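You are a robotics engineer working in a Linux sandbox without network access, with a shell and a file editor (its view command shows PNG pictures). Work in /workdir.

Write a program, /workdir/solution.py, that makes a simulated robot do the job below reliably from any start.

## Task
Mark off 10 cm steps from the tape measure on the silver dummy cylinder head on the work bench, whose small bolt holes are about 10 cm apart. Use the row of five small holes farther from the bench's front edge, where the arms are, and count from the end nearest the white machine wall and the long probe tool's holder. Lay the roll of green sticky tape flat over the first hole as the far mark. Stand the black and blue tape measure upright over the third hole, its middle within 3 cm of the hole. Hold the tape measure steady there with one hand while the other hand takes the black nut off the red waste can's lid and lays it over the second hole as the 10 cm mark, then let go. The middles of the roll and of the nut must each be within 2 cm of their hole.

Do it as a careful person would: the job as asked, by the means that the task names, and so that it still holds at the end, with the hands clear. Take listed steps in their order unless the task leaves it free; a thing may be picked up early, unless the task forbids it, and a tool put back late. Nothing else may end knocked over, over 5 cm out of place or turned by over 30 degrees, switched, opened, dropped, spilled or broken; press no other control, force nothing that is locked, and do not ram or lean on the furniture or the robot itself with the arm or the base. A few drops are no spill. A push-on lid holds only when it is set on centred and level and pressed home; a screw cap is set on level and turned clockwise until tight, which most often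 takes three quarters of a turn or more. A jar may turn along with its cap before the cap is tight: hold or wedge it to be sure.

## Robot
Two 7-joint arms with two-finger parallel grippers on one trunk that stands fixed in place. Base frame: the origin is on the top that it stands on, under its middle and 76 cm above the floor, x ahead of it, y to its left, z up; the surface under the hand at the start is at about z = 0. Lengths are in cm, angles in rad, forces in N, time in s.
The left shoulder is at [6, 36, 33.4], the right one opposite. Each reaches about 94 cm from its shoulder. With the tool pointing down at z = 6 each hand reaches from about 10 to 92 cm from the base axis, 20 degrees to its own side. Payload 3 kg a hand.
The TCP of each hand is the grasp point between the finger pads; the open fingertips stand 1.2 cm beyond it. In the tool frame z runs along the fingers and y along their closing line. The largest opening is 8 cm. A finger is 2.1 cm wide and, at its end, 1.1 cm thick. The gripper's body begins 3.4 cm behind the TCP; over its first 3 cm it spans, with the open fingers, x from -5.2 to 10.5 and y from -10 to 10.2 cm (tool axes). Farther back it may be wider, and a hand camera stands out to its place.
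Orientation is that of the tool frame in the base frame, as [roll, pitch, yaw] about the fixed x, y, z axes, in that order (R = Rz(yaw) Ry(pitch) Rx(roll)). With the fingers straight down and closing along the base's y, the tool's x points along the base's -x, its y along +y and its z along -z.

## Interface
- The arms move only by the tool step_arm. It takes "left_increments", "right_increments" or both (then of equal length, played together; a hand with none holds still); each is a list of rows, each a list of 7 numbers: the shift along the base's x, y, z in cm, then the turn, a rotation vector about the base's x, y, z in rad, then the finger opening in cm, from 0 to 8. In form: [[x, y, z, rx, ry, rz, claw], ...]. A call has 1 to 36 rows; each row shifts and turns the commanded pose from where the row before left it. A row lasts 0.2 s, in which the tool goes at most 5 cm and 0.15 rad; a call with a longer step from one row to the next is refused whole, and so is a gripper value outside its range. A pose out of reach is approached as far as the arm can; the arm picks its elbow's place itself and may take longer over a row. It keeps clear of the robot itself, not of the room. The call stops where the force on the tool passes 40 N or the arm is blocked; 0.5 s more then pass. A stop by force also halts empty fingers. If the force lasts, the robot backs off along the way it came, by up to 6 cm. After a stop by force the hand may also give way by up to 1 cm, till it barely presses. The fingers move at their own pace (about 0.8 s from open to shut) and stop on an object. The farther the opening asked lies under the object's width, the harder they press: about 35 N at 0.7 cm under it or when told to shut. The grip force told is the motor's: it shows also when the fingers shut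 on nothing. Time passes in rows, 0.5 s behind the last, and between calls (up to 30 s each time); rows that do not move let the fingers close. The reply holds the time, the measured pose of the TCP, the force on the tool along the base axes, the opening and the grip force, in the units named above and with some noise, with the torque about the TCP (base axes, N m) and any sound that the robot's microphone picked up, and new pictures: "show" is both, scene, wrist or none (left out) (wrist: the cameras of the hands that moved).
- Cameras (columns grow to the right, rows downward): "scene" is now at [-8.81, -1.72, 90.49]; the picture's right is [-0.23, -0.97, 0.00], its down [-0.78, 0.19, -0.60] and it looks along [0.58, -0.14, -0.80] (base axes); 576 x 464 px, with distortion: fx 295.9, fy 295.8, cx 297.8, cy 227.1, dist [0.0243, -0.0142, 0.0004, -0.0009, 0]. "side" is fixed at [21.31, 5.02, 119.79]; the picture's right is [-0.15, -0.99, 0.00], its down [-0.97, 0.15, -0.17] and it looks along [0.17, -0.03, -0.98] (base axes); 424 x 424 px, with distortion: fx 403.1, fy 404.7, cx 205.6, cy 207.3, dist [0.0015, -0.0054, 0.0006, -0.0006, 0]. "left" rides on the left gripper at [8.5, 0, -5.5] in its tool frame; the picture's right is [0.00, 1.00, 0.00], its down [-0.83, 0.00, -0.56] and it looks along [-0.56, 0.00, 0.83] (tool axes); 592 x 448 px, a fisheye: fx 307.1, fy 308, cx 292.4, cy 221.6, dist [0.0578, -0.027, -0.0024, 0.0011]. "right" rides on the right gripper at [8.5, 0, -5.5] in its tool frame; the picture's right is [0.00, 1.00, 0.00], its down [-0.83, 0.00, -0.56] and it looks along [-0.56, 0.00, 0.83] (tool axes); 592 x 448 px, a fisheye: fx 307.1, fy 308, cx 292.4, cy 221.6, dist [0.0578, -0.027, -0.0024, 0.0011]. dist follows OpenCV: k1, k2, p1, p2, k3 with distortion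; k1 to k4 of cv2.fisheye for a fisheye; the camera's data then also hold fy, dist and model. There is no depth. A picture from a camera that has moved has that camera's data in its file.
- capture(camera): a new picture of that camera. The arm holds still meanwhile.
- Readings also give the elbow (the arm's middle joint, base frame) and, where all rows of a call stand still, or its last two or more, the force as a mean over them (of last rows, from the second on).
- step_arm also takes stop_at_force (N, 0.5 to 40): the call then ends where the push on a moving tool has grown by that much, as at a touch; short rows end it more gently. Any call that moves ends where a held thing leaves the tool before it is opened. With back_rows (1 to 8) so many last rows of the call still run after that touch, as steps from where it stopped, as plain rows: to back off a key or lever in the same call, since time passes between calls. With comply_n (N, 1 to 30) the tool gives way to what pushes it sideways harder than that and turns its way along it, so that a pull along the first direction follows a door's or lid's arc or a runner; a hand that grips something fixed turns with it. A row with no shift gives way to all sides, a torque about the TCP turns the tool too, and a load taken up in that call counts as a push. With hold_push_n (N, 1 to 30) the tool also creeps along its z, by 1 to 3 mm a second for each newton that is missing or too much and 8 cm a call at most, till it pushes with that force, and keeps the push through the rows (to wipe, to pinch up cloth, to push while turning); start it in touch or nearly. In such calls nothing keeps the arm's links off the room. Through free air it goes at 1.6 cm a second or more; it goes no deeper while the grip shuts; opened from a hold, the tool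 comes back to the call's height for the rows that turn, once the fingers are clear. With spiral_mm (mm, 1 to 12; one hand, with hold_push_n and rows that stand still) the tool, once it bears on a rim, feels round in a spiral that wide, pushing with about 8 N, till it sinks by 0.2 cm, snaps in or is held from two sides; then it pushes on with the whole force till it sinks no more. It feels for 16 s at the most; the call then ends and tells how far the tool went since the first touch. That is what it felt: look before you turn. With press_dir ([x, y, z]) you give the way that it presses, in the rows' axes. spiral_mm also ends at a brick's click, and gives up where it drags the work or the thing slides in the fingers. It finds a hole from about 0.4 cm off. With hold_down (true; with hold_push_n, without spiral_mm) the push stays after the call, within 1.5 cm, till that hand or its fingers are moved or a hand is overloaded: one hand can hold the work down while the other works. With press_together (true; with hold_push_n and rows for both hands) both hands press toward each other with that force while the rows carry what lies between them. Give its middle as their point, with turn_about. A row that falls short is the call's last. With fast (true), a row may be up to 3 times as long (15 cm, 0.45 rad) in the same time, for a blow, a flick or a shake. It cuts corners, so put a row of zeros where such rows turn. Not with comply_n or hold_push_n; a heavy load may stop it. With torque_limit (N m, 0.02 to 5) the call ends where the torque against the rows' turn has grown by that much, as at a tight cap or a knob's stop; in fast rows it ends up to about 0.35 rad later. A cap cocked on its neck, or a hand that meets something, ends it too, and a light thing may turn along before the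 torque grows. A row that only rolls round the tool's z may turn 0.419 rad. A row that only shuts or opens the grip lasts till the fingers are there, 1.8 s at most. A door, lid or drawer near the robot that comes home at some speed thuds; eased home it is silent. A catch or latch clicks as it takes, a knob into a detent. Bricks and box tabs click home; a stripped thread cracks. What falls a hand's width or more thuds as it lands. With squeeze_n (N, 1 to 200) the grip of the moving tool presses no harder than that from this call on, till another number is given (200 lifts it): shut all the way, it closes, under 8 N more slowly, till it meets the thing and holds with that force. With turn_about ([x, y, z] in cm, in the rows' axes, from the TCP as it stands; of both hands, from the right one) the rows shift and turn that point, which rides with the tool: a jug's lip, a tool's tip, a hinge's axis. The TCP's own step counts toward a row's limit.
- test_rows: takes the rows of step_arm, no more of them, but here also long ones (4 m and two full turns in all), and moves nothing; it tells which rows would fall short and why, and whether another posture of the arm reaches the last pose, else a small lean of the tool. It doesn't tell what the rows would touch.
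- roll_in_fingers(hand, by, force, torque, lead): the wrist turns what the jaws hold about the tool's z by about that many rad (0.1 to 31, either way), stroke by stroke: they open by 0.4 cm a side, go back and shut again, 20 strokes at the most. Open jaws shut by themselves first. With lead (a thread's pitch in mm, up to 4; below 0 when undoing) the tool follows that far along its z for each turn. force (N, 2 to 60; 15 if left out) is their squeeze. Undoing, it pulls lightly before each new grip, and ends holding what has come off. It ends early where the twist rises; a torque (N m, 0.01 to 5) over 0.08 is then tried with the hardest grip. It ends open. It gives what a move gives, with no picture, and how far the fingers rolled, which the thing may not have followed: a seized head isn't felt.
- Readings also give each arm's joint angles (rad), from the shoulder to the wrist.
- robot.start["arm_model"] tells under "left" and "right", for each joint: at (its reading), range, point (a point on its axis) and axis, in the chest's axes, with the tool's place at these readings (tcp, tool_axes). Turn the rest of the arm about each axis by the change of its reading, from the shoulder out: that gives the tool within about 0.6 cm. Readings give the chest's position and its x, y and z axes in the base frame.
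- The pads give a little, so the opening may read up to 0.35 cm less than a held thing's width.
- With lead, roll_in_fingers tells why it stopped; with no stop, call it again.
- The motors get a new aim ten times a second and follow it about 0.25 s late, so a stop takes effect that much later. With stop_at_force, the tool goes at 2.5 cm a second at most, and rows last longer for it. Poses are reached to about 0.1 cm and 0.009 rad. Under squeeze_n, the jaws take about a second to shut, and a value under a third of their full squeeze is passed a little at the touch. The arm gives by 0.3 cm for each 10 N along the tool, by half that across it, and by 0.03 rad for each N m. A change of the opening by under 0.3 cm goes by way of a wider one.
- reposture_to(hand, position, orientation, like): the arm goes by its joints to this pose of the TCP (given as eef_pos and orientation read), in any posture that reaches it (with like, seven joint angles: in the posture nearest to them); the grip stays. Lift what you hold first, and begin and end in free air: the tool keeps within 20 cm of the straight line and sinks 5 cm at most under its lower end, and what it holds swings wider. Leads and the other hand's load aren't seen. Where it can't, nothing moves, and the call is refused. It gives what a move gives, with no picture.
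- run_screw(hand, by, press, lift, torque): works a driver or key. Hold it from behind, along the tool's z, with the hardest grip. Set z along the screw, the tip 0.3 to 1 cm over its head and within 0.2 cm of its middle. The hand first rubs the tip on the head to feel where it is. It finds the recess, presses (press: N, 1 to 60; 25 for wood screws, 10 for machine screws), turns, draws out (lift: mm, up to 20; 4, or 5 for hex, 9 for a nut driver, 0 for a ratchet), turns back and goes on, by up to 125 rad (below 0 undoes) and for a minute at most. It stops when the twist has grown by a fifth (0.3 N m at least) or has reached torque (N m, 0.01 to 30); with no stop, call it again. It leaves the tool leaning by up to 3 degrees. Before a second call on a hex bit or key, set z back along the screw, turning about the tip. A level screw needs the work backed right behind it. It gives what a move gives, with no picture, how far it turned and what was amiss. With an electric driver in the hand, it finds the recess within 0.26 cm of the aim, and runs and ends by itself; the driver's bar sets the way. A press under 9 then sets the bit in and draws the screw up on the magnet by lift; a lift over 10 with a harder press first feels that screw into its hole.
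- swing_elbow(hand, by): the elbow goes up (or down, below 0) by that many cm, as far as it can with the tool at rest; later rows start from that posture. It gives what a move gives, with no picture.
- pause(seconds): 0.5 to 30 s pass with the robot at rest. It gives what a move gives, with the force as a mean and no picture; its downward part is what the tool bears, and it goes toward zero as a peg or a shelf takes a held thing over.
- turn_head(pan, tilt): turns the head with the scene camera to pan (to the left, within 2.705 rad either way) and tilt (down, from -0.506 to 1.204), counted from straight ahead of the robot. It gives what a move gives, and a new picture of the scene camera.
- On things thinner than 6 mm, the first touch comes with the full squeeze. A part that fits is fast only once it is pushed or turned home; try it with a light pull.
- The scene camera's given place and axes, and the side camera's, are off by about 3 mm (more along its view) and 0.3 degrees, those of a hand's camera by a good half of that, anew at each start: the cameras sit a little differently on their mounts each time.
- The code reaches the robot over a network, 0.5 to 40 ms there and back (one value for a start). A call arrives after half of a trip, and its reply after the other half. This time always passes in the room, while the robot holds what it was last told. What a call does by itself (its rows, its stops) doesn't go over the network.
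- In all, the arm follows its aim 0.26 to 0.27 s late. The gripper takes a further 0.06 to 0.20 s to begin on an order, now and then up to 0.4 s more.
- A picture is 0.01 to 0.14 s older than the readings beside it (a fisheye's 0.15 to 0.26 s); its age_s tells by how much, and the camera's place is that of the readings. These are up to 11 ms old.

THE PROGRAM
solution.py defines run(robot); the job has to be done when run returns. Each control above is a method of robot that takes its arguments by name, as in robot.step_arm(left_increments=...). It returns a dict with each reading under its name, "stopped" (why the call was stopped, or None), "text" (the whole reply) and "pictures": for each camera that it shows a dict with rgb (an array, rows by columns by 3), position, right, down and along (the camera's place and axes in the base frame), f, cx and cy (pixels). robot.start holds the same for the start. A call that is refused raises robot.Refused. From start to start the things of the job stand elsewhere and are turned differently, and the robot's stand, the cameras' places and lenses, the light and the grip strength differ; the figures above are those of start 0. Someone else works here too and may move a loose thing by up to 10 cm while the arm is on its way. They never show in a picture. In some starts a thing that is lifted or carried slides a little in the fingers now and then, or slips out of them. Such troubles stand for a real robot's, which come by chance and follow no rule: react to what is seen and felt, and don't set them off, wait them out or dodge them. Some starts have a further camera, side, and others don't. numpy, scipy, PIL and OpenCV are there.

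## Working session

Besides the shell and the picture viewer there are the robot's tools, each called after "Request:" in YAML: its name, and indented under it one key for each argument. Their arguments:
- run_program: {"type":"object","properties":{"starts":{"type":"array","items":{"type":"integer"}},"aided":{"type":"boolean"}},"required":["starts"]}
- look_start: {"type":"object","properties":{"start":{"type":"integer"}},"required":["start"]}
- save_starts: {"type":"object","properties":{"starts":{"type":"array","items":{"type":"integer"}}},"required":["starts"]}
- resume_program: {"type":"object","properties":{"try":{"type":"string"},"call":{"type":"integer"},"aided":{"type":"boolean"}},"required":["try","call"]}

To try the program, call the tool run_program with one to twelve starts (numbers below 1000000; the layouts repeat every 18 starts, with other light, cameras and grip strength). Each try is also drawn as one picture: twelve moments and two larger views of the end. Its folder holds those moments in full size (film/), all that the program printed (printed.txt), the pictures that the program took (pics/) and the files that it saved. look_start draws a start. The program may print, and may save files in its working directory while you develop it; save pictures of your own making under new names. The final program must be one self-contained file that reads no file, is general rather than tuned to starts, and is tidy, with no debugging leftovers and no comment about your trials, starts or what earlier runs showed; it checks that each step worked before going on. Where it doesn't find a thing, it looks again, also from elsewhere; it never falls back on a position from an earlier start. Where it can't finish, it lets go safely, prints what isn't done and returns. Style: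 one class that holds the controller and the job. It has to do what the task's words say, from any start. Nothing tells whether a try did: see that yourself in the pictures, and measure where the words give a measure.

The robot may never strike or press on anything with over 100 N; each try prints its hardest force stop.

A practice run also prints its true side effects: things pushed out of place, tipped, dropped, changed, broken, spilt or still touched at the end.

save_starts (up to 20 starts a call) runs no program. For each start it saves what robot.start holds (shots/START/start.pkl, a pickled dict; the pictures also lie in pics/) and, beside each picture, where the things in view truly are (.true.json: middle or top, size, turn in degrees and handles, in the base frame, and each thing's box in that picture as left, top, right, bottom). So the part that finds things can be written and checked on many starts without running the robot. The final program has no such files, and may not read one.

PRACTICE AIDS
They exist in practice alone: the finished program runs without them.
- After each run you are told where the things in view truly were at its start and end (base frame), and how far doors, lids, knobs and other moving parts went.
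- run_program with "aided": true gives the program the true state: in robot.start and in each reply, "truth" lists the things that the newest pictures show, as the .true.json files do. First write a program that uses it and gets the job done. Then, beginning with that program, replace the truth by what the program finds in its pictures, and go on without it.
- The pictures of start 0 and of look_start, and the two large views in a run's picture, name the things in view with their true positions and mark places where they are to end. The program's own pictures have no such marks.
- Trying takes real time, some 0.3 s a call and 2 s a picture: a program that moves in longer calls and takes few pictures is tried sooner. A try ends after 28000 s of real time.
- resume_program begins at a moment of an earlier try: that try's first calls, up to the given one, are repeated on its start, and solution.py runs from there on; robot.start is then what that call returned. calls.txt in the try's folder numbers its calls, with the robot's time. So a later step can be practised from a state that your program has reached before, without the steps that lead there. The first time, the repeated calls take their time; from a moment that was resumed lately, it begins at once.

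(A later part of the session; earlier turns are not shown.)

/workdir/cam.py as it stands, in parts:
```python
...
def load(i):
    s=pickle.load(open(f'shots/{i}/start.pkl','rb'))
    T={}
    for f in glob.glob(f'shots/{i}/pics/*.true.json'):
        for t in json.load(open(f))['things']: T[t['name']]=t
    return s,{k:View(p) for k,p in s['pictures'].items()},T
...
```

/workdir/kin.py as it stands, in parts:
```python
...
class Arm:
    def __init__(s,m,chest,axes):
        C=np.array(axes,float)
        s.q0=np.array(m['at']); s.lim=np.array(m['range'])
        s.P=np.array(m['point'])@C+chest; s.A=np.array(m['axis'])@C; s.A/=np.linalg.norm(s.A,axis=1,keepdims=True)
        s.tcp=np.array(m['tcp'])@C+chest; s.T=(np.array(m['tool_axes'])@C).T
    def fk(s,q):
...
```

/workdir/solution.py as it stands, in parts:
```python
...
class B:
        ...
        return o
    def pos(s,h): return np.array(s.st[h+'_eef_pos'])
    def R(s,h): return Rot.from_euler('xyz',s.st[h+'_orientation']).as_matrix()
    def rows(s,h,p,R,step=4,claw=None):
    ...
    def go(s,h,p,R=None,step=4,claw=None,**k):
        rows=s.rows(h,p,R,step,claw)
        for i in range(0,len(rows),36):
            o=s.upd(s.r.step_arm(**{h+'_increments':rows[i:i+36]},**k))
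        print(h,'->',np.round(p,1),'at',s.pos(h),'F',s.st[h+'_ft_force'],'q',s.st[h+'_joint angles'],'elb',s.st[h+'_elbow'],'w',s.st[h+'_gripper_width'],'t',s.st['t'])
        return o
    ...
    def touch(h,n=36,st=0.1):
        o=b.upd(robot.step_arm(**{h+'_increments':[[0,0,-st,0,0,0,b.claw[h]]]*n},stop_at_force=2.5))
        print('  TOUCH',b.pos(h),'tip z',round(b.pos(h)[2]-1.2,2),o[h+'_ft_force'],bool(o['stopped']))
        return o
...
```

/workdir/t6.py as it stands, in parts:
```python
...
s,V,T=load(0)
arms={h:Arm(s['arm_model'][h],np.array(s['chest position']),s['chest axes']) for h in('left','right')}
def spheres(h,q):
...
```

View /workdir/v/a.png

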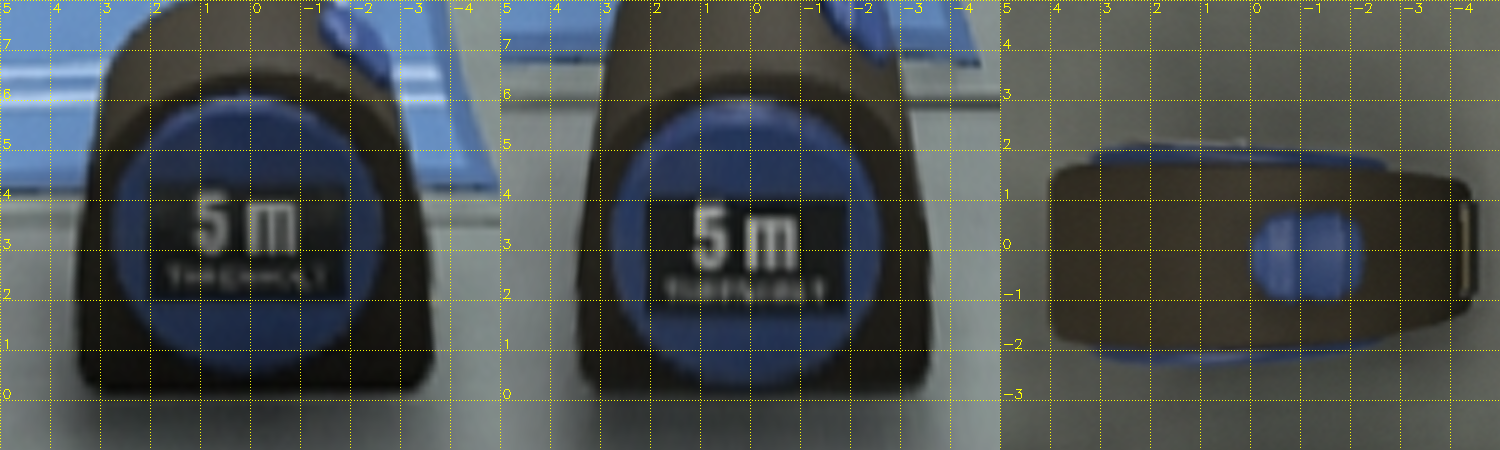

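```bash
mkdir -p /workdir/src; cd /workdir
cat > src/a_head.py <<'E'
"""Marks off 10 cm steps on the dummy cylinder head with the roll, the tape measure and the nut.

Lengths are in cm. A hand's pose is [x, y, z, yaw, lean, side], angles in degrees: with all three
at 0 the fingers point down and the hand's camera is on the robot's side; lean lowers the camera
and side tips the line on which the fingers close. A thing's place is its middle and its axes.
"""
from collections import namedtuple

import cv2
import numpy as np
from scipy.spatial.distance import cdist
from scipy.spatial.transform import Rotation

HANDS = ("left", "right")
ROLL, TAPE, NUT = "roll", "tape measure", "nut"
HOLE_OF = {ROLL: 0, NUT: 1, TAPE: 2}
TRIES = 6

# The head: height of its plate, step of its holes, distance between its two rows, radii.
PLATE_Z, PITCH, ROW_GAP, BORE_R, HOLE_R = 11.4, 9.55, 9.5, 2.6, 0.63
# The waste can. Its lid is a dish with a flat floor.
CAN_R, LID_R, RIM_Z, DISH_Z, DISH_R, DISH_SLOPE = 8.3, 8.6, 28.9, 26.0, 2.5, 0.57
POT_R, POT_Z = 4.0, 6.0
# Half sizes of the things along their own axes, z being up when they lie or stand as asked.
HALF = {ROLL: np.array([3.1, 3.1, 0.95]), TAPE: np.array([3.55, 1.6, 3.3]),
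        NUT: np.array([0.92, 0.8, 0.4])}

# What stands round the head, as boxes from its first hole: ahead (from, to), left (from, to), top.
WALL_AHEAD, WALL_LEFT = 25.2, 7.7
FURNITURE = np.array([
    (-14.7, 5.0, -44.0, 2.2, PLATE_Z),            # the head
    (-16.0, 6.3, -45.0, 4.0, 4.5),                # its base
    (5.0, 7.0, -6.6, 3.1, 12.7),                  # its clamps
    (-16.6, -14.7, -6.6, 3.1, 12.7),
    (5.0, 7.0, -39.0, -32.0, 12.7),
    (-16.6, -14.7, -39.0, -32.0, 12.7),
    (-20.5, -11.3, 5.9, 54.0, 29.2),              # the probe tool in its holder
    (WALL_AHEAD, 90.0, WALL_LEFT, 90.0, 54.5),    # the white machine wall
    (-21.5, 90.0, 55.5, 120.0, 200.0),            # the wall on the left
    (-20.0, 10.0, -66.0, -45.0, 16.0),            # the head bolts and the control box
    (-20.0, 90.0, -120.0, -66.0, 200.0),          # the fence
    (13.0, 28.0, -66.0, -36.5, 4.2),              # the bins
    (8.0, 14.4, -42.0, 5.5, 1.7),                 # the setting bar
])

# The hand in its tool frame: boxes (low corner, high corner) and balls (x, y, z, radius).
TIP, PAD = 1.2, 0.5
HAND_BOXES = (((-2.2, -10.2, -14.5), (2.2, 10.2, -3.4)), ((-5.3, -1.8, -7.8), (-2.2, 1.8, -4.0)))
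HAND_BALLS = ((8.8, -0.6, -6.2, 1.9), (8.8, 0.6, -6.2, 1.9), (6.2, 0, -7.5, 0.9), (4, 0, -8.4, 1.0),
              (0, 0, -13.5, 4.6), (0, 0, -17, 4.6), (0, 0, -20.7, 4.8), (0, 0, -24.5, 4.6))
FINGER_TIP = ((-0.9, 0.0, -0.3), (0.9, 1.2, TIP))
FINGER_ROOT = ((-1.1, 0.8, -3.4), (1.1, 2.7, -1.6))
# The forearm's balls: distance from the wrist toward the elbow, distance to the side, radius.
FOREARM = np.array([(0, 0, 5.4), (0, 4, 5.4), (0, 8, 5.4), (5, 9, 4), (10, 8.5, 4), (15, 6.5, 4.5),
                    (20, 2.5, 6), (24, 0, 6.3), (28, 0, 6.3), (32, 0, 6.3), (37, 0, 6.3)])
REST = {"left": np.array([41.0, 14.0, 43.0, 0.0, -10.0, 0.0]),
        "right": np.array([41.0, -30.0, 42.0, 0.0, -10.0, 0.0])}
DOWN = np.diag([-1.0, 1.0, -1.0])
UP = np.array([0.0, 0.0, 1.0])

Place = namedtuple("Place", "middle axes")
Grasp = namedtuple("Grasp", "hand pose hover opening width")


class Trouble(Exception):
    """A step failed in a way that another try may mend."""


class GiveUp(Exception):
    """The job can't be finished."""


def turned(yaw=0.0, lean=0.0, side=0.0):
    return Rotation.from_euler("ZXY", [yaw, side, -lean], degrees=True).as_matrix()


def tool_axes(pose):
    return turned(*pose[3:]) @ DOWN


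def pose_of(position, axes):
    yaw, side, pitch = Rotation.from_matrix(axes @ DOWN).as_euler("ZXY", degrees=True)
    return np.array([*position, yaw, -pitch, side])


def shifted(pose, shift):
    return np.concatenate([pose[:3] + shift, pose[3:]])


def backed(pose, distance):
    """The pose drawn back along the fingers."""
    return shifted(pose, -distance * tool_axes(pose)[:, 2])


def spin(axis, angle):
    cross = np.array([[0, -axis[2], axis[1]], [axis[2], 0, -axis[0]], [-axis[1], axis[0], 0]])
    return np.eye(3) + np.sin(angle) * cross + (1 - np.cos(angle)) * cross @ cross


def box_balls(low, high, step=1.6, radius=0.4):
    """Small balls that line a box."""
    low, high = np.add(low, radius), np.subtract(high, radius)
    lines = [np.linspace(a, b, int(np.ceil((b - a) / step)) + 1) for a, b in zip(low, high)]
    points = np.stack(np.meshgrid(*lines), -1).reshape(-1, 3)
    points = points[(np.isclose(points, low) | np.isclose(points, high)).any(1)]
    return np.c_[points, np.full(len(points), radius)]


def finger_balls(box, opening):
    one = box_balls(*box, radius=0.1) + (0, opening / 2, 0, 0)
    return np.vstack([one, one * (1, -1, 1, 1)])


def carried(balls, position, axes):
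    return np.c_[balls[:, :3] @ axes.T + position, balls[:, 3]]


def outside(*excess):
    """Signed distance to a solid, from how far a point lies beyond each pair of its faces."""
    excess = np.stack(excess)
    return np.linalg.norm(np.maximum(excess, 0), axis=0) + np.minimum(excess.max(0), 0)


def ball_gap(first, second):
    return (cdist(first[:, :3], second[:, :3]) - first[:, 3:] - second[:, 3]).min()


def apart(first, second):
    return float(np.linalg.norm(np.subtract(first[:2], second[:2])))


E
cat > src/c_robot.py <<'E'
class Marker:
    """The controller of both arms and the marking job."""

    def __init__(self, robot):
        self.robot = robot
        self.state = dict(robot.start)
        self.arms = {hand: self.read_arm(robot.start, hand) for hand in HANDS}
        self.aim = {hand: self.measured(hand) for hand in HANDS}
        self.claw = {hand: 8.0 for hand in HANDS}
        self.shell = np.vstack([box_balls(*box) for box in HAND_BOXES] + [HAND_BALLS])
        self.held = {}       # hand: (thing, its place in the tool frame, its width in the grip)
        self.seen = {}       # thing: its place when last seen or put down
        self.head = None     # the first hole; x across the rows away from the robot, y to the left
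        self.can = None
        self.clutter = []    # x, y, radius and height of loose things that have to stay put

    # ---- Moving ----

    def measured(self, hand):
        axes = Rotation.from_euler("xyz", self.state[hand + "_orientation"]).as_matrix()
        return pose_of(self.state[hand + "_eef_pos"], axes)

    def joints(self, hand):
        return np.array(self.state[hand + "_joint angles"], float)

    def opening(self, hand):
        return self.state[hand + "_gripper_width"]

    def play(self, hand, poses, **options):
        """Takes the hand through the poses, one to a row. Tells why it was stopped, or None."""
        for first in range(0, len(poses), 36):
            part = poses[first:first + 36]
            rows = []
            for before, after in zip([self.aim[hand], *part], part):
                turn = Rotation.from_matrix(tool_axes(after) @ tool_axes(before).T).as_rotvec()
                rows.append(np.r_[after[:3] - before[:3], turn, self.claw[hand]].tolist())
            reply = self.robot.step_arm(**{hand + "_increments": rows}, **options)
            self.state.update(reply)
            self.aim[hand] = self.measured(hand) if reply["stopped"] else part[-1]
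            self.check_load(hand)
            if reply["stopped"]:
                return reply["stopped"]
        return None

    def check_load(self, hand):
        if hand in self.held and self.opening(hand) < 0.5 * self.held[hand][2]:
            thing = self.held.pop(hand)[0]
            self.seen.pop(thing, None)
            raise Trouble(f"the {thing} slipped out of the {hand} hand")

    def move(self, hand, *way, pace=3.5):
        """Goes smoothly through the poses, at most pace cm to a row, and comes to rest."""
        poses, start = [], self.aim[hand]
        for goal in way:
            span = max(np.linalg.norm(goal[:3] - start[:3]) / pace,
                       np.linalg.norm(goal[3:] - start[3:]) / 6.0)
            if span > 1e-3:
                share = np.linspace(0, 1, int(1.5 * span) + 3)[1:]
                poses += [start + (goal - start) * s * s * (3 - 2 * s) for s in share]
            start = goal
        stopped = self.play(hand, poses + [start] * 2)
        if stopped:
            raise Trouble(f"the {hand} arm {stopped}")
        if np.linalg.norm(self.measured(hand)[:3] - start[:3]) > 0.8:
            self.aim[hand] = self.measured(hand)
            raise Trouble(f"the {hand} hand fell short of its goal")

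    def feel(self, hand, goal, pace=0.12, force=3.0):
        """Creeps to the pose and stops at a touch. Tells whether there was one."""
        start = self.aim[hand]
        count = int(np.linalg.norm(goal[:3] - start[:3]) / pace) + 1
        poses = [start + (goal - start) * s for s in np.linspace(0, 1, count + 1)[1:]]
        return self.play(hand, poses, stop_at_force=force) is not None

    def set_claw(self, hand, opening):
        if opening != self.claw[hand]:
            self.claw[hand] = float(opening)
            self.play(hand, [self.aim[hand]] * 3)

    def travel(self, hand, goal):
        way, gap, _ = self.route(hand, self.aim[hand], self.joints(hand), goal)
        if gap < 0.2:
            raise Trouble(f"the {hand} hand has no clear way")
        self.move(hand, *way)

    # ---- Keeping clear ----

    @staticmethod
    def read_arm(start, hand):
        model, chest = start["arm_model"][hand], np.array(start["chest axes"], float)
        axes = np.array(model["axis"]) @ chest
        return {"at": np.array(model["at"]), "range": np.array(model["range"]),
                "points": np.array(model["point"]) @ chest + start["chest position"],
                "axes": axes / np.linalg.norm(axes, axis=1, keepdims=True),
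                "tcp": np.array(model["tcp"]) @ chest + start["chest position"],
                "tool": (np.array(model["tool_axes"]) @ chest).T}

    def chain(self, hand, joints):
        """Points and axes of the arm's joints, and the place of its tool."""
        arm, turn, shift, points, axes = self.arms[hand], np.eye(3), np.zeros(3), [], []
        for point, axis, angle in zip(arm["points"], arm["axes"], joints - arm["at"]):
            points.append(turn @ point + shift)
            axes.append(turn @ axis)
            turn = turn @ spin(axis, angle)
            shift = points[-1] - turn @ point
        return np.array(points), np.array(axes), turn @ arm["tcp"] + shift, turn @ arm["tool"]

    def follow(self, hand, joints, pose):
        """The posture for a nearby pose with the least joint motion, or None if out of reach."""
        wanted, limits = tool_axes(pose), self.arms[hand]["range"]
        for _ in range(6):
            points, axes, tcp, tool = self.chain(hand, joints)
            error = np.r_[(pose[:3] - tcp) / 100, np.cross(tool.T, wanted.T).sum(0) / 2]
            if np.abs(error).max() < 1e-3:
                return joints
            jacobian = np.vstack([np.cross(axes, tcp - points).T / 100, axes.T])
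            step = np.linalg.solve(jacobian @ jacobian.T + 1e-5 * np.eye(6), error) @ jacobian
            joints = np.clip(joints + step, limits[:, 0] + 0.01, limits[:, 1] - 0.01)
        return None

    def hand_balls(self, hand, opening=None, tips=True):
        """The hand and what it holds, in the tool frame."""
        opening = self.opening(hand) if opening is None else opening
        balls = [self.shell, finger_balls(FINGER_ROOT, opening)]
        if tips:
            balls.append(finger_balls(FINGER_TIP, opening))
            if hand in self.held:
                thing, place, _ = self.held[hand]
                balls.append(carried(box_balls(-HALF[thing], HALF[thing], radius=0.3), *place))
        return np.vstack(balls)

    def arm_balls(self, hand, joints):
        points, axes, tcp, tool = self.chain(hand, joints)
        wrist, elbow = points[4], points[3]
        along = axes[4] * np.sign(axes[4] @ (elbow - wrist))
        side = axes[5] * (1 if hand == "right" else -1)
        forearm = np.c_[wrist + FOREARM[:, :1] * along + FOREARM[:, 1:2] * side, FOREARM[:, 2]]
        others = [(*(elbow + d * axes[3]), 6.3) for d in (-6, 0, 6)]
        others.append((*(wrist + tcp - 20.7 * tool[:, 2]) / 2, 5.2))
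        return np.vstack([forearm, others])

    def other_arm(self, hand):
        other = HANDS[1 - HANDS.index(hand)]
        pose = self.aim[other]
        return np.vstack([carried(self.hand_balls(other), pose[:3], tool_axes(pose)),
                          self.arm_balls(other, self.joints(other))])

    def from_head(self, points):
        return (points - self.head.middle) @ self.head.axes + PLATE_Z * UP

    def dish(self, points):
        """Height of the lid's dish under the points."""
        radius = np.linalg.norm(points[..., :2] - self.can, axis=-1)
        return np.minimum(DISH_Z + DISH_SLOPE * np.maximum(radius - DISH_R, 0), RIM_Z)

    def room_gap(self, balls, ignore=None):
        """The least distance from the balls to the bench and all on it but one thing."""
        points = balls[:, :3]
        gaps = [points[:, 2]]
        if self.head is not None:
            u, v, z = self.from_head(points).T[:, :, None]
            near, far, right, left, top = FURNITURE.T
            gaps.append(outside(np.maximum(near - u, u - far), np.maximum(right - v, v - left),
                                z - top).min(1))
        if self.can is not None:
            radius = np.linalg.norm(points[:, :2] - self.can, axis=1)
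            gaps.append(outside(radius - LID_R - 0.2, points[:, 2] - self.dish(points)))
            ears = np.abs(points - (*self.can, 25.5)) - (3.0, LID_R + 2.4, 3.4)
            gaps.append(np.maximum(outside(*ears.T), LID_R - radius))
        for x, y, radius, top in self.clutter:
            gaps.append(outside(np.linalg.norm(points[:, :2] - (x, y), axis=1) - radius,
                                points[:, 2] - top))
        for thing, place in self.seen.items():
            if thing != ignore:
                gaps.append(outside(*(np.abs((points - place.middle) @ place.axes) - HALF[thing]).T))
        return float((np.min(gaps, 0) - balls[:, 3]).min())

    def sweep(self, hand, start, joints, way, balls, ignore=None, enough=-np.inf):
        """The least gap of arm and hand along the way, and the posture at its end."""
        least, other = np.inf, self.other_arm(hand)
        for goal in way:
            span = max(np.linalg.norm(goal[:3] - start[:3]) / 2.0,
                       np.linalg.norm(goal[3:] - start[3:]) / 8.0)
            for share in np.linspace(0, 1, int(span) + 2)[1:]:
                pose = start + (goal - start) * share
                joints = self.follow(hand, joints, pose)
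                if joints is None:
                    return -np.inf, None
                arm = self.arm_balls(hand, joints) + (0, 0, 0, 0.7)
                body = np.vstack([carried(balls, pose[:3], tool_axes(pose)), arm])
                least = min(least, self.room_gap(body, ignore), ball_gap(body, other))
                if least < enough:
                    return least, None
            start = goal
        return least, joints

    def route(self, hand, start, joints, goal, balls=None):
        """The lowest way to the goal with room to spare: its poses, its gap, its last posture."""
        balls = self.hand_balls(hand) if balls is None else balls
        other = self.other_arm(hand)
        ends = [carried(balls, pose[:3], tool_axes(pose)) for pose in (start, goal)]
        wanted = min(2.5, *(min(self.room_gap(end), ball_gap(end, other)) - 0.1 for end in ends))
        best = ([goal], -np.inf, None)
        for way in self.ways(hand, start, goal):
            gap, posture = self.sweep(hand, start, joints, way, balls, enough=best[1])
            if gap > best[1]:
                best = (way, gap, posture)
            if gap >= wanted:
                break
        return best

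    @staticmethod
    def ways(hand, start, goal):
        """Straight there, then over the top ever higher, also by way of the hand's own side."""
        yield [goal]
        lowest = max(start[2], goal[2])
        for height in [lowest, *np.arange(lowest + 4, max(lowest + 5, 48), 5)]:
            first, last = shifted(start, (height - start[2]) * UP), shifted(goal, (height - goal[2]) * UP)
            yield [first, last, goal]
            for spot in ((first[:3] + last[:3]) / 2, np.array([42, REST[hand][1] - 8, height])):
                for angles in (start[3:], goal[3:]):
                    yield [first, np.r_[spot, angles], last, goal]

E
cat > src/e_job.py <<'E'
    # ---- Taking and putting ----

    def hole(self, thing):
        return self.head.middle - HOLE_OF[thing] * PITCH * self.head.axes[:, 1]

    def grips(self, thing, place, hands):
        """Ways to grip the thing as it lies: (cost, hand, pose, opening, width)."""
        heading = np.degrees(np.arctan2(place.axes[1, 0], place.axes[0, 0]))
        for hand in hands:
            own = 1 if hand == "right" else -1
            if thing == ROLL:
                for yaw in own * np.arange(-60, 121, 10):
                    for lean in (0, 10, 15, 20, 25, 30):
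                        pose = backed(np.r_[place.middle, yaw, lean, 0], PAD)
                        pose[2] = place.middle[2] - HALF[ROLL][2] + 0.25 + self.reach(pose)
                        cost = 0.015 * lean + 0.003 * abs(yaw) + 0.3 * (hand == "right")
                        yield cost, hand, pose, 8.0, 2 * HALF[ROLL][0]
            elif thing == TAPE:
                for yaw in own * ((own * heading + np.array([0, 180]) + 100) % 360 - 100):
                    for lean in (0, 10, -10, 20):
                        for side in (0, -8, 8, -16, 16):
                            pose = np.r_[place.middle + 1.6 * UP, yaw, lean, side]
                            cost = 0.01 * abs(lean) + 0.1 * abs(side) + 0.004 * abs(yaw - 90 * own)
                            yield cost, hand, pose, 7.0, 2 * HALF[TAPE][1]
            else:
                for yaw in own * ((own * heading + 60 * np.arange(6) + 100) % 360 - 100):
                    for lean in (8, 0):
                        for slide in (0.0, 0.35, -0.35):
                            pose = backed(np.r_[place.middle, yaw, lean, 0], PAD + 0.3)
                            pose = shifted(pose, slide * turned(yaw)[:, 0])
                            pose[2] = self.lowest_grip(pose, place, 2.1)
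                            depth = pose[2] - TIP - (place.middle[2] - HALF[NUT][2])
                            cost = 4 * depth + 0.6 * abs(slide) + 0.003 * abs(yaw) + 0.02 * (8 - lean)
                            yield cost, hand, pose, 3.0, 2 * HALF[NUT][1]

    @staticmethod
    def reach(pose):
        """How far the fingertips stand under the TCP."""
        return -carried(finger_balls(FINGER_TIP, 0), 0, tool_axes(pose))[:, 2].min() + 0.1

    def lowest_grip(self, pose, place, opening):
        """The TCP's height at which the fingertips touch what the nut lies on."""
        tips = carried(finger_balls(FINGER_TIP, opening), pose[:3], tool_axes(pose))
        floor = place.middle[2] - HALF[NUT][2]
        if self.on_lid(place):
            floor = self.dish(tips)
        return pose[2] + (floor - tips[:, 2] + tips[:, 3]).max()

    def on_lid(self, place):
        return apart(place.middle, self.can) < LID_R and place.middle[2] > DISH_Z - 2

    def plan_grasp(self, thing, options):
        """The option with the most room for its cost that the arm can also get to."""
        ranked, others = [], {hand: self.other_arm(hand) for hand in HANDS}
        for cost, hand, pose, opening, width in options:
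            axes = tool_axes(pose)
            body = carried(self.hand_balls(hand, opening, tips=False), pose[:3], axes)
            tips = carried(finger_balls(FINGER_TIP, opening), pose[:3] + UP, axes)
            gap = min(self.room_gap(body, thing), self.room_gap(tips, thing) + 0.8,
                      ball_gap(body, others[hand]))
            if gap > 0.1:
                ranked.append((cost - 1.5 * min(gap, 1.0) - 0.5 * min(gap, 2.5), hand, pose, opening, width))
        ranked.sort(key=lambda option: option[0])
        best, best_gap = None, 0.1
        for _, hand, pose, opening, width in ranked[:30]:
            hover = backed(pose, 9.0)
            _, gap, joints = self.route(hand, self.aim[hand], self.joints(hand), hover,
                                        self.hand_balls(hand, opening))
            if gap > best_gap:
                body = self.hand_balls(hand, opening, tips=False)
                gap = min(gap, self.sweep(hand, hover, joints, [pose], body, thing)[0])
            if gap > best_gap:
                best, best_gap = Grasp(hand, pose, hover, opening, width), gap
            if best_gap > 0.5:
                break
        if best is None:
            raise Trouble(f"there is no room to grip the {thing}")
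        return best

    def approach(self, thing, options):
        """Brings open fingers just over the thing, following it if it has been moved."""
        for _ in range(TRIES):
            place = self.seen[thing]
            grasp = self.plan_grasp(thing, options(place))
            hand, pose = grasp.hand, grasp.pose
            for other in HANDS:
                if other != hand and other not in self.held:
                    self.travel(other, REST[other])
            self.set_claw(hand, grasp.opening)
            self.travel(hand, grasp.hover)
            for back in (9.0, 4.0 if thing == TAPE else 2.5):
                self.move(hand, backed(pose, back), pace=1.5)
                now = self.sight(thing, hand)
                if now is None:
                    self.move(hand, backed(pose, 9.0))
                    raise Trouble(f"the {thing} is no longer there")
                if self.has_moved(thing, place, now):
                    self.move(hand, backed(pose, 9.0))
                    break
                pose = shifted(grasp.pose, now.middle - place.middle)
            else:
                self.move(hand, backed(pose, back), pace=1.0)
                return grasp._replace(pose=pose)
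        raise Trouble(f"the {thing} doesn't stay in one place")

    @staticmethod
    def has_moved(thing, before, now):
        fold = {ROLL: 0, TAPE: 2, NUT: 6}[thing]
        turn = before.axes.T @ now.axes
        twist = abs(np.angle(np.exp(1j * fold * np.arctan2(turn[1, 0], turn[0, 0])))) / max(fold, 1)
        return np.linalg.norm(now.middle - before.middle) > 0.6 or twist > np.radians(8)

    def grip(self, thing, options):
        """Closes a hand on the thing where it rests, and tells which hand."""
        hand, pose, _, opening, width = self.approach(thing, options)
        if thing == NUT:
            self.feel(hand, shifted(pose, UP), pace=0.25)
            self.feel(hand, shifted(pose, -0.5 * UP), pace=0.08, force=2.5)
            if self.aim[hand][2] < pose[2] + 0.5:
                self.set_claw(hand, 2.1)
                self.feel(hand, shifted(self.aim[hand], -0.6 * UP), pace=0.06, force=2.5)
                self.move(hand, shifted(self.aim[hand], 0.06 * UP))
        else:
            self.feel(hand, pose, pace=0.25, force=4.0)
        if self.aim[hand][2] < pose[2] + 0.5:
            self.set_claw(hand, 0.0)
            if abs(self.opening(hand) - width) < 0.5:
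                place, now = self.seen.pop(thing), self.measured(hand)
                axes = tool_axes(now)
                middle = (place.middle - now[:3]) @ axes * (1, 0, 1)
                self.held[hand] = (thing, Place(middle, axes.T @ place.axes), self.opening(hand))
                return hand
        self.set_claw(hand, opening)
        self.move(hand, backed(self.aim[hand], 9.0), pace=1.5)
        raise Trouble(f"the fingers missed the {thing}")

    def plan_landing(self, hand, thing, spot, yaws):
        """The hand's pose that has the held thing upright on the spot, with the most room."""
        _, (middle, axes), width = self.held[hand]
        start, joints = self.aim[hand], self.joints(hand)
        upright = pose_of(spot, axes.T)
        body = self.hand_balls(hand, self.parting(thing, width), tips=False)
        best, best_gap = None, 0.1
        for yaw in yaws:
            pose = np.r_[spot + HALF[thing][2] * UP, yaw, upright[4:]]
            pose = shifted(pose, -tool_axes(pose) @ middle)
            hover = shifted(pose, 3.0 * UP)
            way, gap, posture = self.route(hand, start, joints, hover)
            if gap > best_gap:
                gap = min(gap, self.sweep(hand, hover, posture, [pose, backed(pose, 9.0)], body)[0])
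            if gap > best_gap:
                best, best_gap = (pose, way), gap
            if best_gap > 0.9:
                break
        if best is None:
            raise Trouble(f"there is no room to put the {thing} down")
        return best

    @staticmethod
    def parting(thing, width):
        """The opening that sets a thing free."""
        return min(8.0, width + (1.6 if thing == NUT else 3.0))

    def put(self, hand, thing, spot, yaws):
        """Carries the held thing to the spot, lowers it till it rests there and lets go."""
        pose, way = self.plan_landing(hand, thing, spot, yaws)
        self.move(hand, *way, pace=2.5)
        self.feel(hand, shifted(pose, 0.8 * UP), pace=0.25) or self.feel(hand, shifted(pose, -0.8 * UP))
        self.let_go(hand)

    def let_go(self, hand):
        thing, (middle, axes), width = self.held.pop(hand)
        now = self.measured(hand)
        self.seen[thing] = Place(now[:3] + tool_axes(now) @ middle, tool_axes(now) @ axes)
        self.set_claw(hand, self.parting(thing, width))
        self.move(hand, backed(self.aim[hand], 9.0), pace=1.5)

    def in_place(self, thing, within):
        place = self.seen.get(thing)
        return (place is not None and apart(place.middle, self.hole(thing)) < within
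                and abs(place.middle[2] - PLATE_Z - HALF[thing][2]) < 0.6 and place.axes[2, 2] > 0.95)

    def bring(self, thing, hands):
        """One try at getting the thing over its hole, ending with a look at it."""
        if thing not in self.seen:
            self.search(thing)
        hand = self.grip(thing, lambda place: self.grips(thing, place, hands))
        self.move(hand, backed(self.aim[hand], 3.0), pace=1.0)
        heading = np.degrees(np.arctan2(self.head.axes[1, 0], self.head.axes[0, 0]))
        if thing == ROLL:
            yaws = sorted(np.arange(-90, 91, 15), key=lambda yaw: abs(yaw - self.aim[hand][3] / 2))
        else:
            yaws = heading + (1 if hand == "right" else -1) * np.array([90, 85, 95, 80, 100])
        self.put(hand, thing, self.hole(thing), yaws)
        self.sight(thing, hand)

    # ---- The job ----

    def persist(self, what, step, done):
        """Repeats a step till it is seen to be done."""
        for _ in range(TRIES):
            if done():
                return
            try:
                step()
            except Trouble as trouble:
                print(f"While trying to {what}: {trouble}.")
                self.recover()
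        if not done():
            raise GiveUp(f"could not {what}")

    def recover(self):
        pass

    def hold_tape(self):
        def options(place):
            heading = np.degrees(np.arctan2(place.axes[1, 0], place.axes[0, 0])) % 180
            for lean in (18, 15, 22):
                pose = np.r_[place.middle + 1.6 * UP, heading, lean, 0]
                yield 0.1 * abs(lean - 18), "right", pose, 6.0, 2 * HALF[TAPE][1]
        self.travel("left", REST["left"])
        self.grip(TAPE, options)
        self.steadied = True

    def run(self):
        self.survey()
        self.persist("lay the roll over the first hole", lambda: self.bring(ROLL, HANDS),
                     lambda: self.in_place(ROLL, 1.0))
        self.persist("stand the tape measure over the third hole", lambda: self.bring(TAPE, ["right"]),
                     lambda: self.in_place(TAPE, 1.0))
        self.persist("hold the tape measure", self.hold_tape, lambda: "right" in self.held)
        self.persist("lay the nut over the second hole", lambda: self.bring(NUT, ["left"]),
                     lambda: self.in_place(NUT, 1.0))
        self.travel("left", REST["left"])
        self.let_go("right")
        self.travel("right", REST["right"])

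E
cat > src/z_aided.py <<'E'

NAMES={'insulating tape':ROLL,'tape measure':TAPE,'black nut':NUT}
class Aided(Marker):
    n=0
    def snap(s,cam):
        import pickle
        o=s.robot.capture(camera=cam)
        T=o['truth']; T=T['things'] if isinstance(T,dict) else T
        T={t['name']:t for t in T}
        s.n+=1
        pickle.dump(dict(cam=cam,pic=o['pictures'][cam],truth=T,held=dict((h,v[0]) for h,v in s.held.items()),opening={h:s.opening(h) for h in HANDS},aim={h:s.measured(h) for h in HANDS}),open(f'snap{s.n:03d}.pkl','wb'))
        return T
    def take(s,T,things):
        for n,t in T.items():
            if NAMES.get(n) in things:
                k=NAMES[n]; s.seen[k]=Place(np.array(t['centre']),turned(t['yaw']+(30 if k==NUT else 0)-(0 if k!=NUT else 0)))
                print('   see',k,t['centre'],t['yaw'],t['tilt'],'t',s.state['t'])
                if t['tilt']>15: raise GiveUp('tilted')
    def survey(s):
        T={}
        for h in HANDS: s.move(h,REST[h])
        for c in('left','right','scene'): T.update(s.snap(c))
        c=T['dummy head on the bench']['centre']; s.head=Place(np.array([37.7,c[1]+20.3,PLATE_Z]),np.eye(3))
        s.can=np.array(T['waste can lid']['centre'][:2])
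        s.clutter=[(*(s.can-(7,28.7)),4,6)]
        s.take(T,NAMES.values())
    def sight(s,thing,hand):
        s.seen.pop(thing,None); s.take(s.snap(hand),[thing]); return s.seen.get(thing)
    def search(s,thing):
        for h in HANDS:
            if h not in s.held:
                s.set_claw(h,8); s.travel(h,REST[h]); s.take(s.snap(h),[thing])
        if thing not in s.seen: s.take(s.snap('scene'),[thing])
        if thing not in s.seen: raise GiveUp('lost')
    def play(s,hand,poses,**k):
        try: r=Marker.play(s,hand,poses,**k)
        finally:
            st=s.state
            print(f"  t{st['t']} {hand} {np.round(s.measured(hand),1).tolist()} w{s.opening(hand)} F{st[hand+'_ft_force']} q4 {s.joints(hand)[3]}",(st['stopped'] or '')[:110],[l for l in st['text'].split('\n') if any(w in l for w in('leant','sound','hardest','heard','slid','short'))])
        return r
def run(robot):
    m=Aided(robot)
    try: m.run()
    except (GiveUp,Trouble) as e: print('GIVEUP',e)
    print('END',{k:np.round(v.middle,1).tolist() for k,v in m.seen.items()})
E
cat src/a_head.py src/c_robot.py src/e_job.py src/z_aided.py > solution.py; python3 -c "import solution"
```

```text
(no output)
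```

Request:
run_program:
  starts: [0]
  aided: true

```text
start 0: the program ran to its end; ended at 48 s after 17 calls; force stops 0; side effects: none; picture: runs/006_start0/film.png
truly, at the start (base frame, cm): insulating tape middle [46.1, 14.3, 1.0], turned -45.0 degrees; dummy head on the bench middle [33.0, -31.7, 8.3], turned -90.0 degrees; tape measure middle [55.8, -15.9, 3.3], turned -90.0 degrees; black nut middle [46.1, 31.4, 26.4], turned -65.0 degrees; waste can lid middle [45.0, 32.7, 27.5], turned to -0.0 degrees (shut 0.0, open 98.0); red waste can middle [45.0, 33.2, 13.7], turned -90.0 degrees; probe tool slide switch middle [21.8, 9.7, 25.6], slid to 0.0 (shut 0.0, open 1.2); probe tool zero button middle [21.8, 5.3, 25.6], slid to -0.0 (shut 0.0, open 0.4); multi-probe tool middle [23.1, 18.5, 21.4], turned -90.0 degrees; right seat foot middle [22.0, 4.1, 13.0], slid to -0.0 (shut 0.0, open 0.3); steel oil pot middle [38.0, 4.0, 3.0], turned -90.0 degrees
truly, at the end (base frame, cm): insulating tape middle [46.1, 14.3, 1.0], turned -45.0 degrees; dummy head on the bench middle [33.0, -31.7, 8.3], turned -90.0 degrees; tape measure middle [55.8, -15.9, 3.3], turned -90.0 degrees; black nut middle [46.1, 31.4, 26.4], turned -65.0 degrees; steel oil pot middle [38.0, 4.0, 3.0], turned -90.0 degrees; right seat foot middle [22.0, 4.1, 13.0], slid to -0.0 (shut 0.0, open 0.3); sponge middle [33.0, 14.0, 1.6]; probe tool zero button middle [21.8, 5.3, 25.6], slid to -0.0 (shut 0.0, open 0.4); waste can lid middle [45.0, 32.7, 27.5], turned to -0.0 degrees (shut 0.0, open 98.0); fifth probe middle [22.0, -0.7, 8.5], slid to -0.0 (shut 0.0, open 1.4); probe tool slide switch middle [21.8, 9.7, 25.6], slid to 0.0 (shut 0.0, open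 1.2); fourth probe middle [22.0, 8.9, 8.5], slid to -0.0 (shut 0.0, open 1.4); multi-probe tool middle [23.1, 18.5, 21.4], turned -90.0 degrees; third probe middle [22.0, 18.5, 8.5], slid to -0.0 (shut 0.0, open 1.4); red waste can middle [45.0, 33.2, 13.7], turned -90.0 degrees; setting bar middle [48.0, -28.0, 0.8], turned -89.0 degrees
truly, parts that move: waste can lid turns from 0 (shut) to 98 (open) degrees: -0 at the start, -0 to -0 on the way, -0 at the end; probe tool slide switch slides from 0 (shut) to 12 (open) mm: 0 at the start, 0 to 0 on the way, 0 at the end; probe tool zero button slides from 0 (shut) to 4 (open) mm: -0 at the start, -0 to -0 on the way, -0 at the end; right seat foot slides from 0 (shut) to 3 (open) mm: -0 at the start, -0 to -0 on the way, -0 at the end; third probe slides from 0 (shut) to 14 (open) mm: -0 at the start, -0 to -0 on the way, -0 at the end; fourth probe slides from 0 (shut) to 14 (open) mm: -0 at the start, -0 to -0 on the way, -0 at the end; second probe slides from 0 (shut) to 14 (open) mm: -0 at the start, -0 to -0 on the way, -0 at the end; fifth probe slides from 0 (shut) to 14 (open) mm: -0 at the start, -0 to -0 on the way, -0 at the end
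 -0.1] w7.98 F[0.0, 0.0, 0.3] q4 2.176  []
  t21.0 right [44.7, 1.9, 18.5, 67.3, 4.9, -0.1] w8.0 F[-0.4, -0.8, -0.5] q4 2.302  ['right hand out of reach, approached as far as the arm can: row 17 (row 17: the arm would meet the other arm; short by 0.6 cm and 0.017 rad)']
While trying to lay the roll over the first hole: the right hand fell short of its goal.
  t24.8 left [41.0, 14.0, 43.0, 0.2, -9.9, -0.1] w7.98 F[-0.1, 0.2, 0.1] q4 2.176  []
  t25.6 right [44.7, 1.8, 18.5, 67.2, 5.0, -0.0] w8.0 F[-0.7, 0.6, 0.2] q4 2.302  ['right hand out of reach, approached as far as the arm can: row 1 (row 1: the arm would meet the other arm; short by 0.8 cm and 0.017 rad)']
While trying to lay the roll over the first hole: the right hand fell short of its goal.
  t30.1 left [41.0, 14.0, 43.0, 0.2, -9.9, -0.1] w7.98 F[0.1, 0.6, -0.5] q4 2.176  []
  t30.9 right [44.7, 1.8, 18.5, 67.2, 5.0, -0.0] w8.0 F[0.2, -0.5, 0.4] q4 2.302  ['right hand out of reach, approached as far as the arm can: row 1 (row 1: the arm would meet the other arm; short by 0.8 cm and 0.017 rad)']
While trying to lay the roll over the first hole: the right hand fell short of its goal.
  t35.8 left [41.0, 14.0, 43.0, 0.2, -9.9, -0.1] w7.98 F[0.0, 0.8, 0.3] q4 2.176  []
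  t36.6 right [44.7, 1.8, 18.5, 67.2, 5.0, -0.0] w8.0 F[0.4, 0.2, -0.5] q4 2.302  ['right hand out of reach, approached as far as the arm can: row 1 (row 1: the arm would meet the other arm; short by 0.8 cm and 0.017 rad)']
While trying to lay the roll over the first hole: the right hand fell short of its goal.
  t41.5 left [41.0, 14.0, 43.0, 0.2, -9.9, -0.1] w7.98 F[-0.3, 0.9, -0.9] q4 2.176  []
  t42.3 right [44.7, 1.8, 18.5, 67.2, 5.0, -0.0] w8.0 F[0.4, 0.0, 0.1] q4 2.302  ['right hand out of reach, approached as far as the arm can: row 1 (row 1: the arm would meet the other arm; short by 0.7 cm and 0.017 rad)']
While trying to lay the roll over the first hole: the right hand fell short of its goal.
  t47.1 left [41.0, 14.0, 43.0, 0.2, -9.9, -0.1] w7.98 F[-0.6, 0.7, -0.2] q4 2.176  []
  t47.9 right [44.7, 1.8, 18.5, 67.2, 5.0, -0.0] w8.0 F[0.6, -0.1, 0.5] q4 2.302  ['right hand out of reach, approached as far as the arm can: row 1 (row 1: the arm would meet the other arm; short by 0.7 cm and 0.017 rad)']
While trying to lay the roll over the first hole: the right hand fell short of its goal.
GIVEUP could not lay the roll over the first hole
END {'roll': [46.1, 14.3, 1.0], 'tape measure': [55.8, -15.9, 3.3], 'nut': [46.1, 31.4, 26.4]}
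```

```bash
cd /workdir; cat > mock.py <<'E'
import sys, pickle, time, numpy as np, importlib.util
from cam import load
src=''.join(open(f'src/{f}.py').read() for f in('a_head','c_robot','e_job'))
exec(src)
class Fake:
    def __init__(s,i):
        s.start,_,s.T=load(i); s.m=None
    def step_arm(s,left_increments=None,right_increments=None,stop_at_force=None):
        h='left' if left_increments else 'right'; m=s.m; q=m.joints(h); p=m.aim[h][:3].copy(); R=tool_axes(m.aim[h])
        for r in left_increments or right_increments:
            assert np.linalg.norm(r[:3])<=5 and np.linalg.norm(r[3:6])<=0.15,r
            p+=r[:3]; R=Rotation.from_rotvec(r[3:6]).as_matrix()@R
            q2=m.follow(h,q,pose_of(p,R))
            if q2 is None: print('   unreachable',p)
            else: q=q2
            if stop_at_force and p[2]<s.floor: break
        w=r[6] if r[6]>0 else s.w
        return {'stopped':'touch' if stop_at_force and p[2]<s.floor else None,h+'_eef_pos':p.tolist(),h+'_orientation':Rotation.from_matrix(R).as_euler('xyz').tolist(),h+'_joint angles':q.tolist(),h+'_gripper_width':w}
class M(Marker):
    verbose=True
    def survey(s):
        T=s.robot.T
        for h in HANDS: s.move(h,REST[h])
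        c=T['dummy head on the bench']['centre']; s.head=Place(np.array([37.8,c[1]+20.3,PLATE_Z]),np.eye(3))
        s.can=np.array(T['waste can lid']['centre'][:2]); s.clutter=[(*(s.can-(7,28.7)),4,6)]
        for n,k in{'insulating tape':ROLL,'tape measure':TAPE,'black nut':NUT}.items():
            s.seen[k]=Place(np.array(T[n]['centre']),turned(T[n]['yaw']+30*(k==NUT)))
        s.robot.floor=-5
    def sight(s,t,h): return s.seen.get(t)
    def plan_grasp(s,t,o):
        t0=time.time(); g=Marker.plan_grasp(s,t,o); s.robot.w=g.width
        s.robot.floor=g.pose[2] if t==NUT else -5
        body=s.hand_balls(g.hand,g.opening,tips=False)
        way,gap,q=s.route(g.hand,s.aim[g.hand],s.joints(g.hand),g.hover,s.hand_balls(g.hand,g.opening))
        g2,q=s.sweep(g.hand,g.hover,q,[g.pose],body,t)
        s.out.append(f'{t[:4]} {g.hand[0]}{np.round(g.pose[3:]).astype(int).tolist()} {gap:.1f}/{g2:.1f} {time.time()-t0:.0f}s'+(f' z{g.pose[2]:.2f}' if t==NUT else '')); return g
    def plan_landing(s,h,t,spot,y):
        t0=time.time(); p,way=Marker.plan_landing(s,h,t,spot,y); s.robot.floor=p[2]
        g,q=s.sweep(h,s.aim[h],s.joints(h),way,s.hand_balls(h)); g2,q=s.sweep(h,way[-1],q,[p],s.hand_balls(h,tips=False))
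        s.out.append(f'-> y{p[3]:.0f} top{max(w[2] for w in way):.0f} {g:.1f}/{g2:.1f} {time.time()-t0:.0f}s |'); return p,way
if __name__=='__main__':
  for i in map(int,sys.argv[1:]):
    f=Fake(i); m=M(f); f.m=m; m.out=[]; f.floor=-5
    try: m.run()
    except Exception as e:
        if not isinstance(e,(GiveUp,Trouble)): raise
        m.out.append('FAIL '+str(e))
    print(i,*m.out,flush=True)
E
(OMP_NUM_THREADS=1 python3 mock.py $(seq 0 8) > m1.txt 2>&1 & OMP_NUM_THREADS=1 python3 mock.py $(seq 9 17) > m2.txt 2>&1; wait); cat m1.txt m2.txt | cut -c1-300
```

```text
While trying to lay the nut over the second hole: there is no room to put the nut down.
Traceback (most recent call last):
  File "/workdir/mock.py", line 44, in <module>
    try: m.run()
         ~~~~~^^
  File "<string>", line 586, in run
  File "<string>", line 559, in persist
  File "<string>", line 586, in <lambda>
  File "<string>", line 540, in bring
AttributeError: 'M' object has no attribute 'search'. Did you mean: 'reach'?
While trying to lay the roll over the first hole: there is no room to put the roll down.
Traceback (most recent call last):
  File "/workdir/mock.py", line 44, in <module>
    try: m.run()
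         ~~~~~^^
  File "<string>", line 581, in run
  File "<string>", line 559, in persist
  File "<string>", line 581, in <lambda>
  File "<string>", line 540, in bring
AttributeError: 'M' object has no attribute 'search'. Did you mean: 'reach'?
```

```bash
cd /workdir; cat > dbg.py <<'E'
from mock import *
i=int(sys.argv[1])
class D(M):
    def plan_landing(s,h,t,spot,y):
        try: return M.plan_landing(s,h,t,spot,y)
        except Trouble:
            print(s.out, s.aim, s.held)
            _, (middle, axes), width = s.held[h]
            upright = pose_of(spot, axes.T); print(upright)
            for yaw in y[:5]:
                pose = np.r_[spot + HALF[t][2] * UP, yaw, upright[4:]]; pose = shifted(pose, -tool_axes(pose) @ middle); hover = shifted(pose, 3.0 * UP)
                way,gap,q=s.route(h,s.aim[h],s.joints(h),hover)
                b=carried(s.hand_balls(h),s.aim[h][:3],tool_axes(s.aim[h])); b2=carried(s.hand_balls(h,tips=False),pose[:3],tool_axes(pose))
                print(np.round(pose,1),gap,'start',s.room_gap(b),'end',s.room_gap(b2),ball_gap(b2,s.other_arm(h)), q is not None and ball_gap(s.arm_balls(h,q),s.other_arm(h)))
            raise SystemExit
f=Fake(i); m=D(f); f.m=m; m.out=[]; f.floor=-5; m.run()
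E
python3 dbg.py 0 | cut -c1-900; python3 dbg.py 9 | cut -c1-900
```

```text
['roll r[90, 10, 0] 0.6/1.1 9s', '-> y90 top16 0.1/0.4 39s |', 'tape r[90, 0, 0] 2.5/0.8 0s', '-> y90 top19 1.1/6.5 1s |', 'tape r[90, 18, 0] 5.7/6.0 0s', 'nut l[85, 0, 0] 4.1/1.7 25s z27.91'] {'left': array([46.13050451, 31.74866814, 30.88714739, 85.        , -0.        ,
        0.        ]), 'right': array([ 37.8       , -30.5       ,  16.18571429,  90.        ,
        18.        ,   0.        ])} {'right': ('tape measure', Place(middle=array([ 0.49442719, -0.        ,  1.52169043]), axes=array([[ 9.51056516e-01,  1.74307560e-16, -3.09016994e-01],
       [-1.09476443e-46, -1.00000000e+00, -6.66133815e-16],
       [-3.09016994e-01,  6.35767674e-16, -9.51056516e-01]])), np.float64(3.2)), 'left': ('nut', Place(middle=array([0.35      , 0.        , 1.48714739]), axes=array([[ 0.5      , -0.8660254,  0.       ],
       [-0.8660254, -0.5      ,  0.       ],
       [ 0.       ,  0.       , -1.       ]])), np.float64(1.6))}
[ 37.8  -20.95  11.4  120.    -0.     0.  ]
[ 37.8 -21.3  13.3 -90.   -0.    0. ] -3.0258662538442787 start 2.9999999999999973 end 3.4871473875820374 -3.031432657071173 -0.4304542940528746
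[ 37.8 -21.3  13.3 -85.   -0.    0. ] -3.005245423015646 start 2.9999999999999973 end 3.3703292204867115 -3.0107954032014694 -0.4185173022539219
[ 37.8 -21.3  13.3 -95.   -0.    0. ] -3.0444515093716635 start 2.9999999999999973 end 3.4871473875820374 -3.050032797980391 -0.4399615527944176
[ 37.9 -21.3  13.3 -80.   -0.    0. ] -2.982763163513142 start 2.9999999999999973 end 3.26172166428794 -2.9882953482755603 -0.4042336670315949
[  37.7  -21.3   13.3 -100.    -0.     0. ] -3.060842863501218 start 2.9999999999999973 end 3.4871473875820374 -3.066437346595329 -0.4469759708585235
['roll l[-20, 0, 0] 2.7/1.9 2s'] {'left': array([ 52.6,  10. ,   4.5, -20. ,   0. ,   0. ]), 'right': array([ 41., -30.,  42.,   0., -10.,   0.])} {'left': ('roll', Place(middle=array([-1.38777878e-17, -0.00000000e+00,  5.00000000e-01]), axes=array([[-3.48994967e-02,  9.99390827e-01,  2.77555756e-17],
       [ 9.99390827e-01,  3.48994967e-02,  4.44089210e-16],
       [ 4.42850027e-16,  4.32371576e-17, -1.00000000e+00]])), np.float64(6.2))}
[ 3.78000000e+01 -6.40000000e+00  1.14000000e+01 -8.80000000e+01
 -1.27222187e-14  2.54444375e-14]
[ 37.8  -6.4  12.8 -15.   -0.    0. ] 1.5627118520555978 start 3.049999999999999 end 2.341666350109111 11.449030818007326 14.890263103927099
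[37.8 -6.4 12.8  0.  -0.   0. ] 1.580529748921812 start 3.049999999999999 end 3.0499999999999967 11.449030818007323 14.884357923154925
[ 37.8  -6.4  12.8 -30.   -0.    0. ] 1.5451407882478323 start 3.049999999999999 end 2.03653750828627 11.449030818007323 14.89616203856532
[37.8 -6.4 12.8 15.  -0.   0. ] 1.5983166236000477 start 3.049999999999999 end 3.0499999999999967 11.449030818007326 14.87853451499023
[ 37.8  -6.4  12.8 -45.   -0.    0. ] 1.5277532470926127 start 3.049999999999999 end 1.7818220045278808 11.449030818007326 14.90208300557975
```

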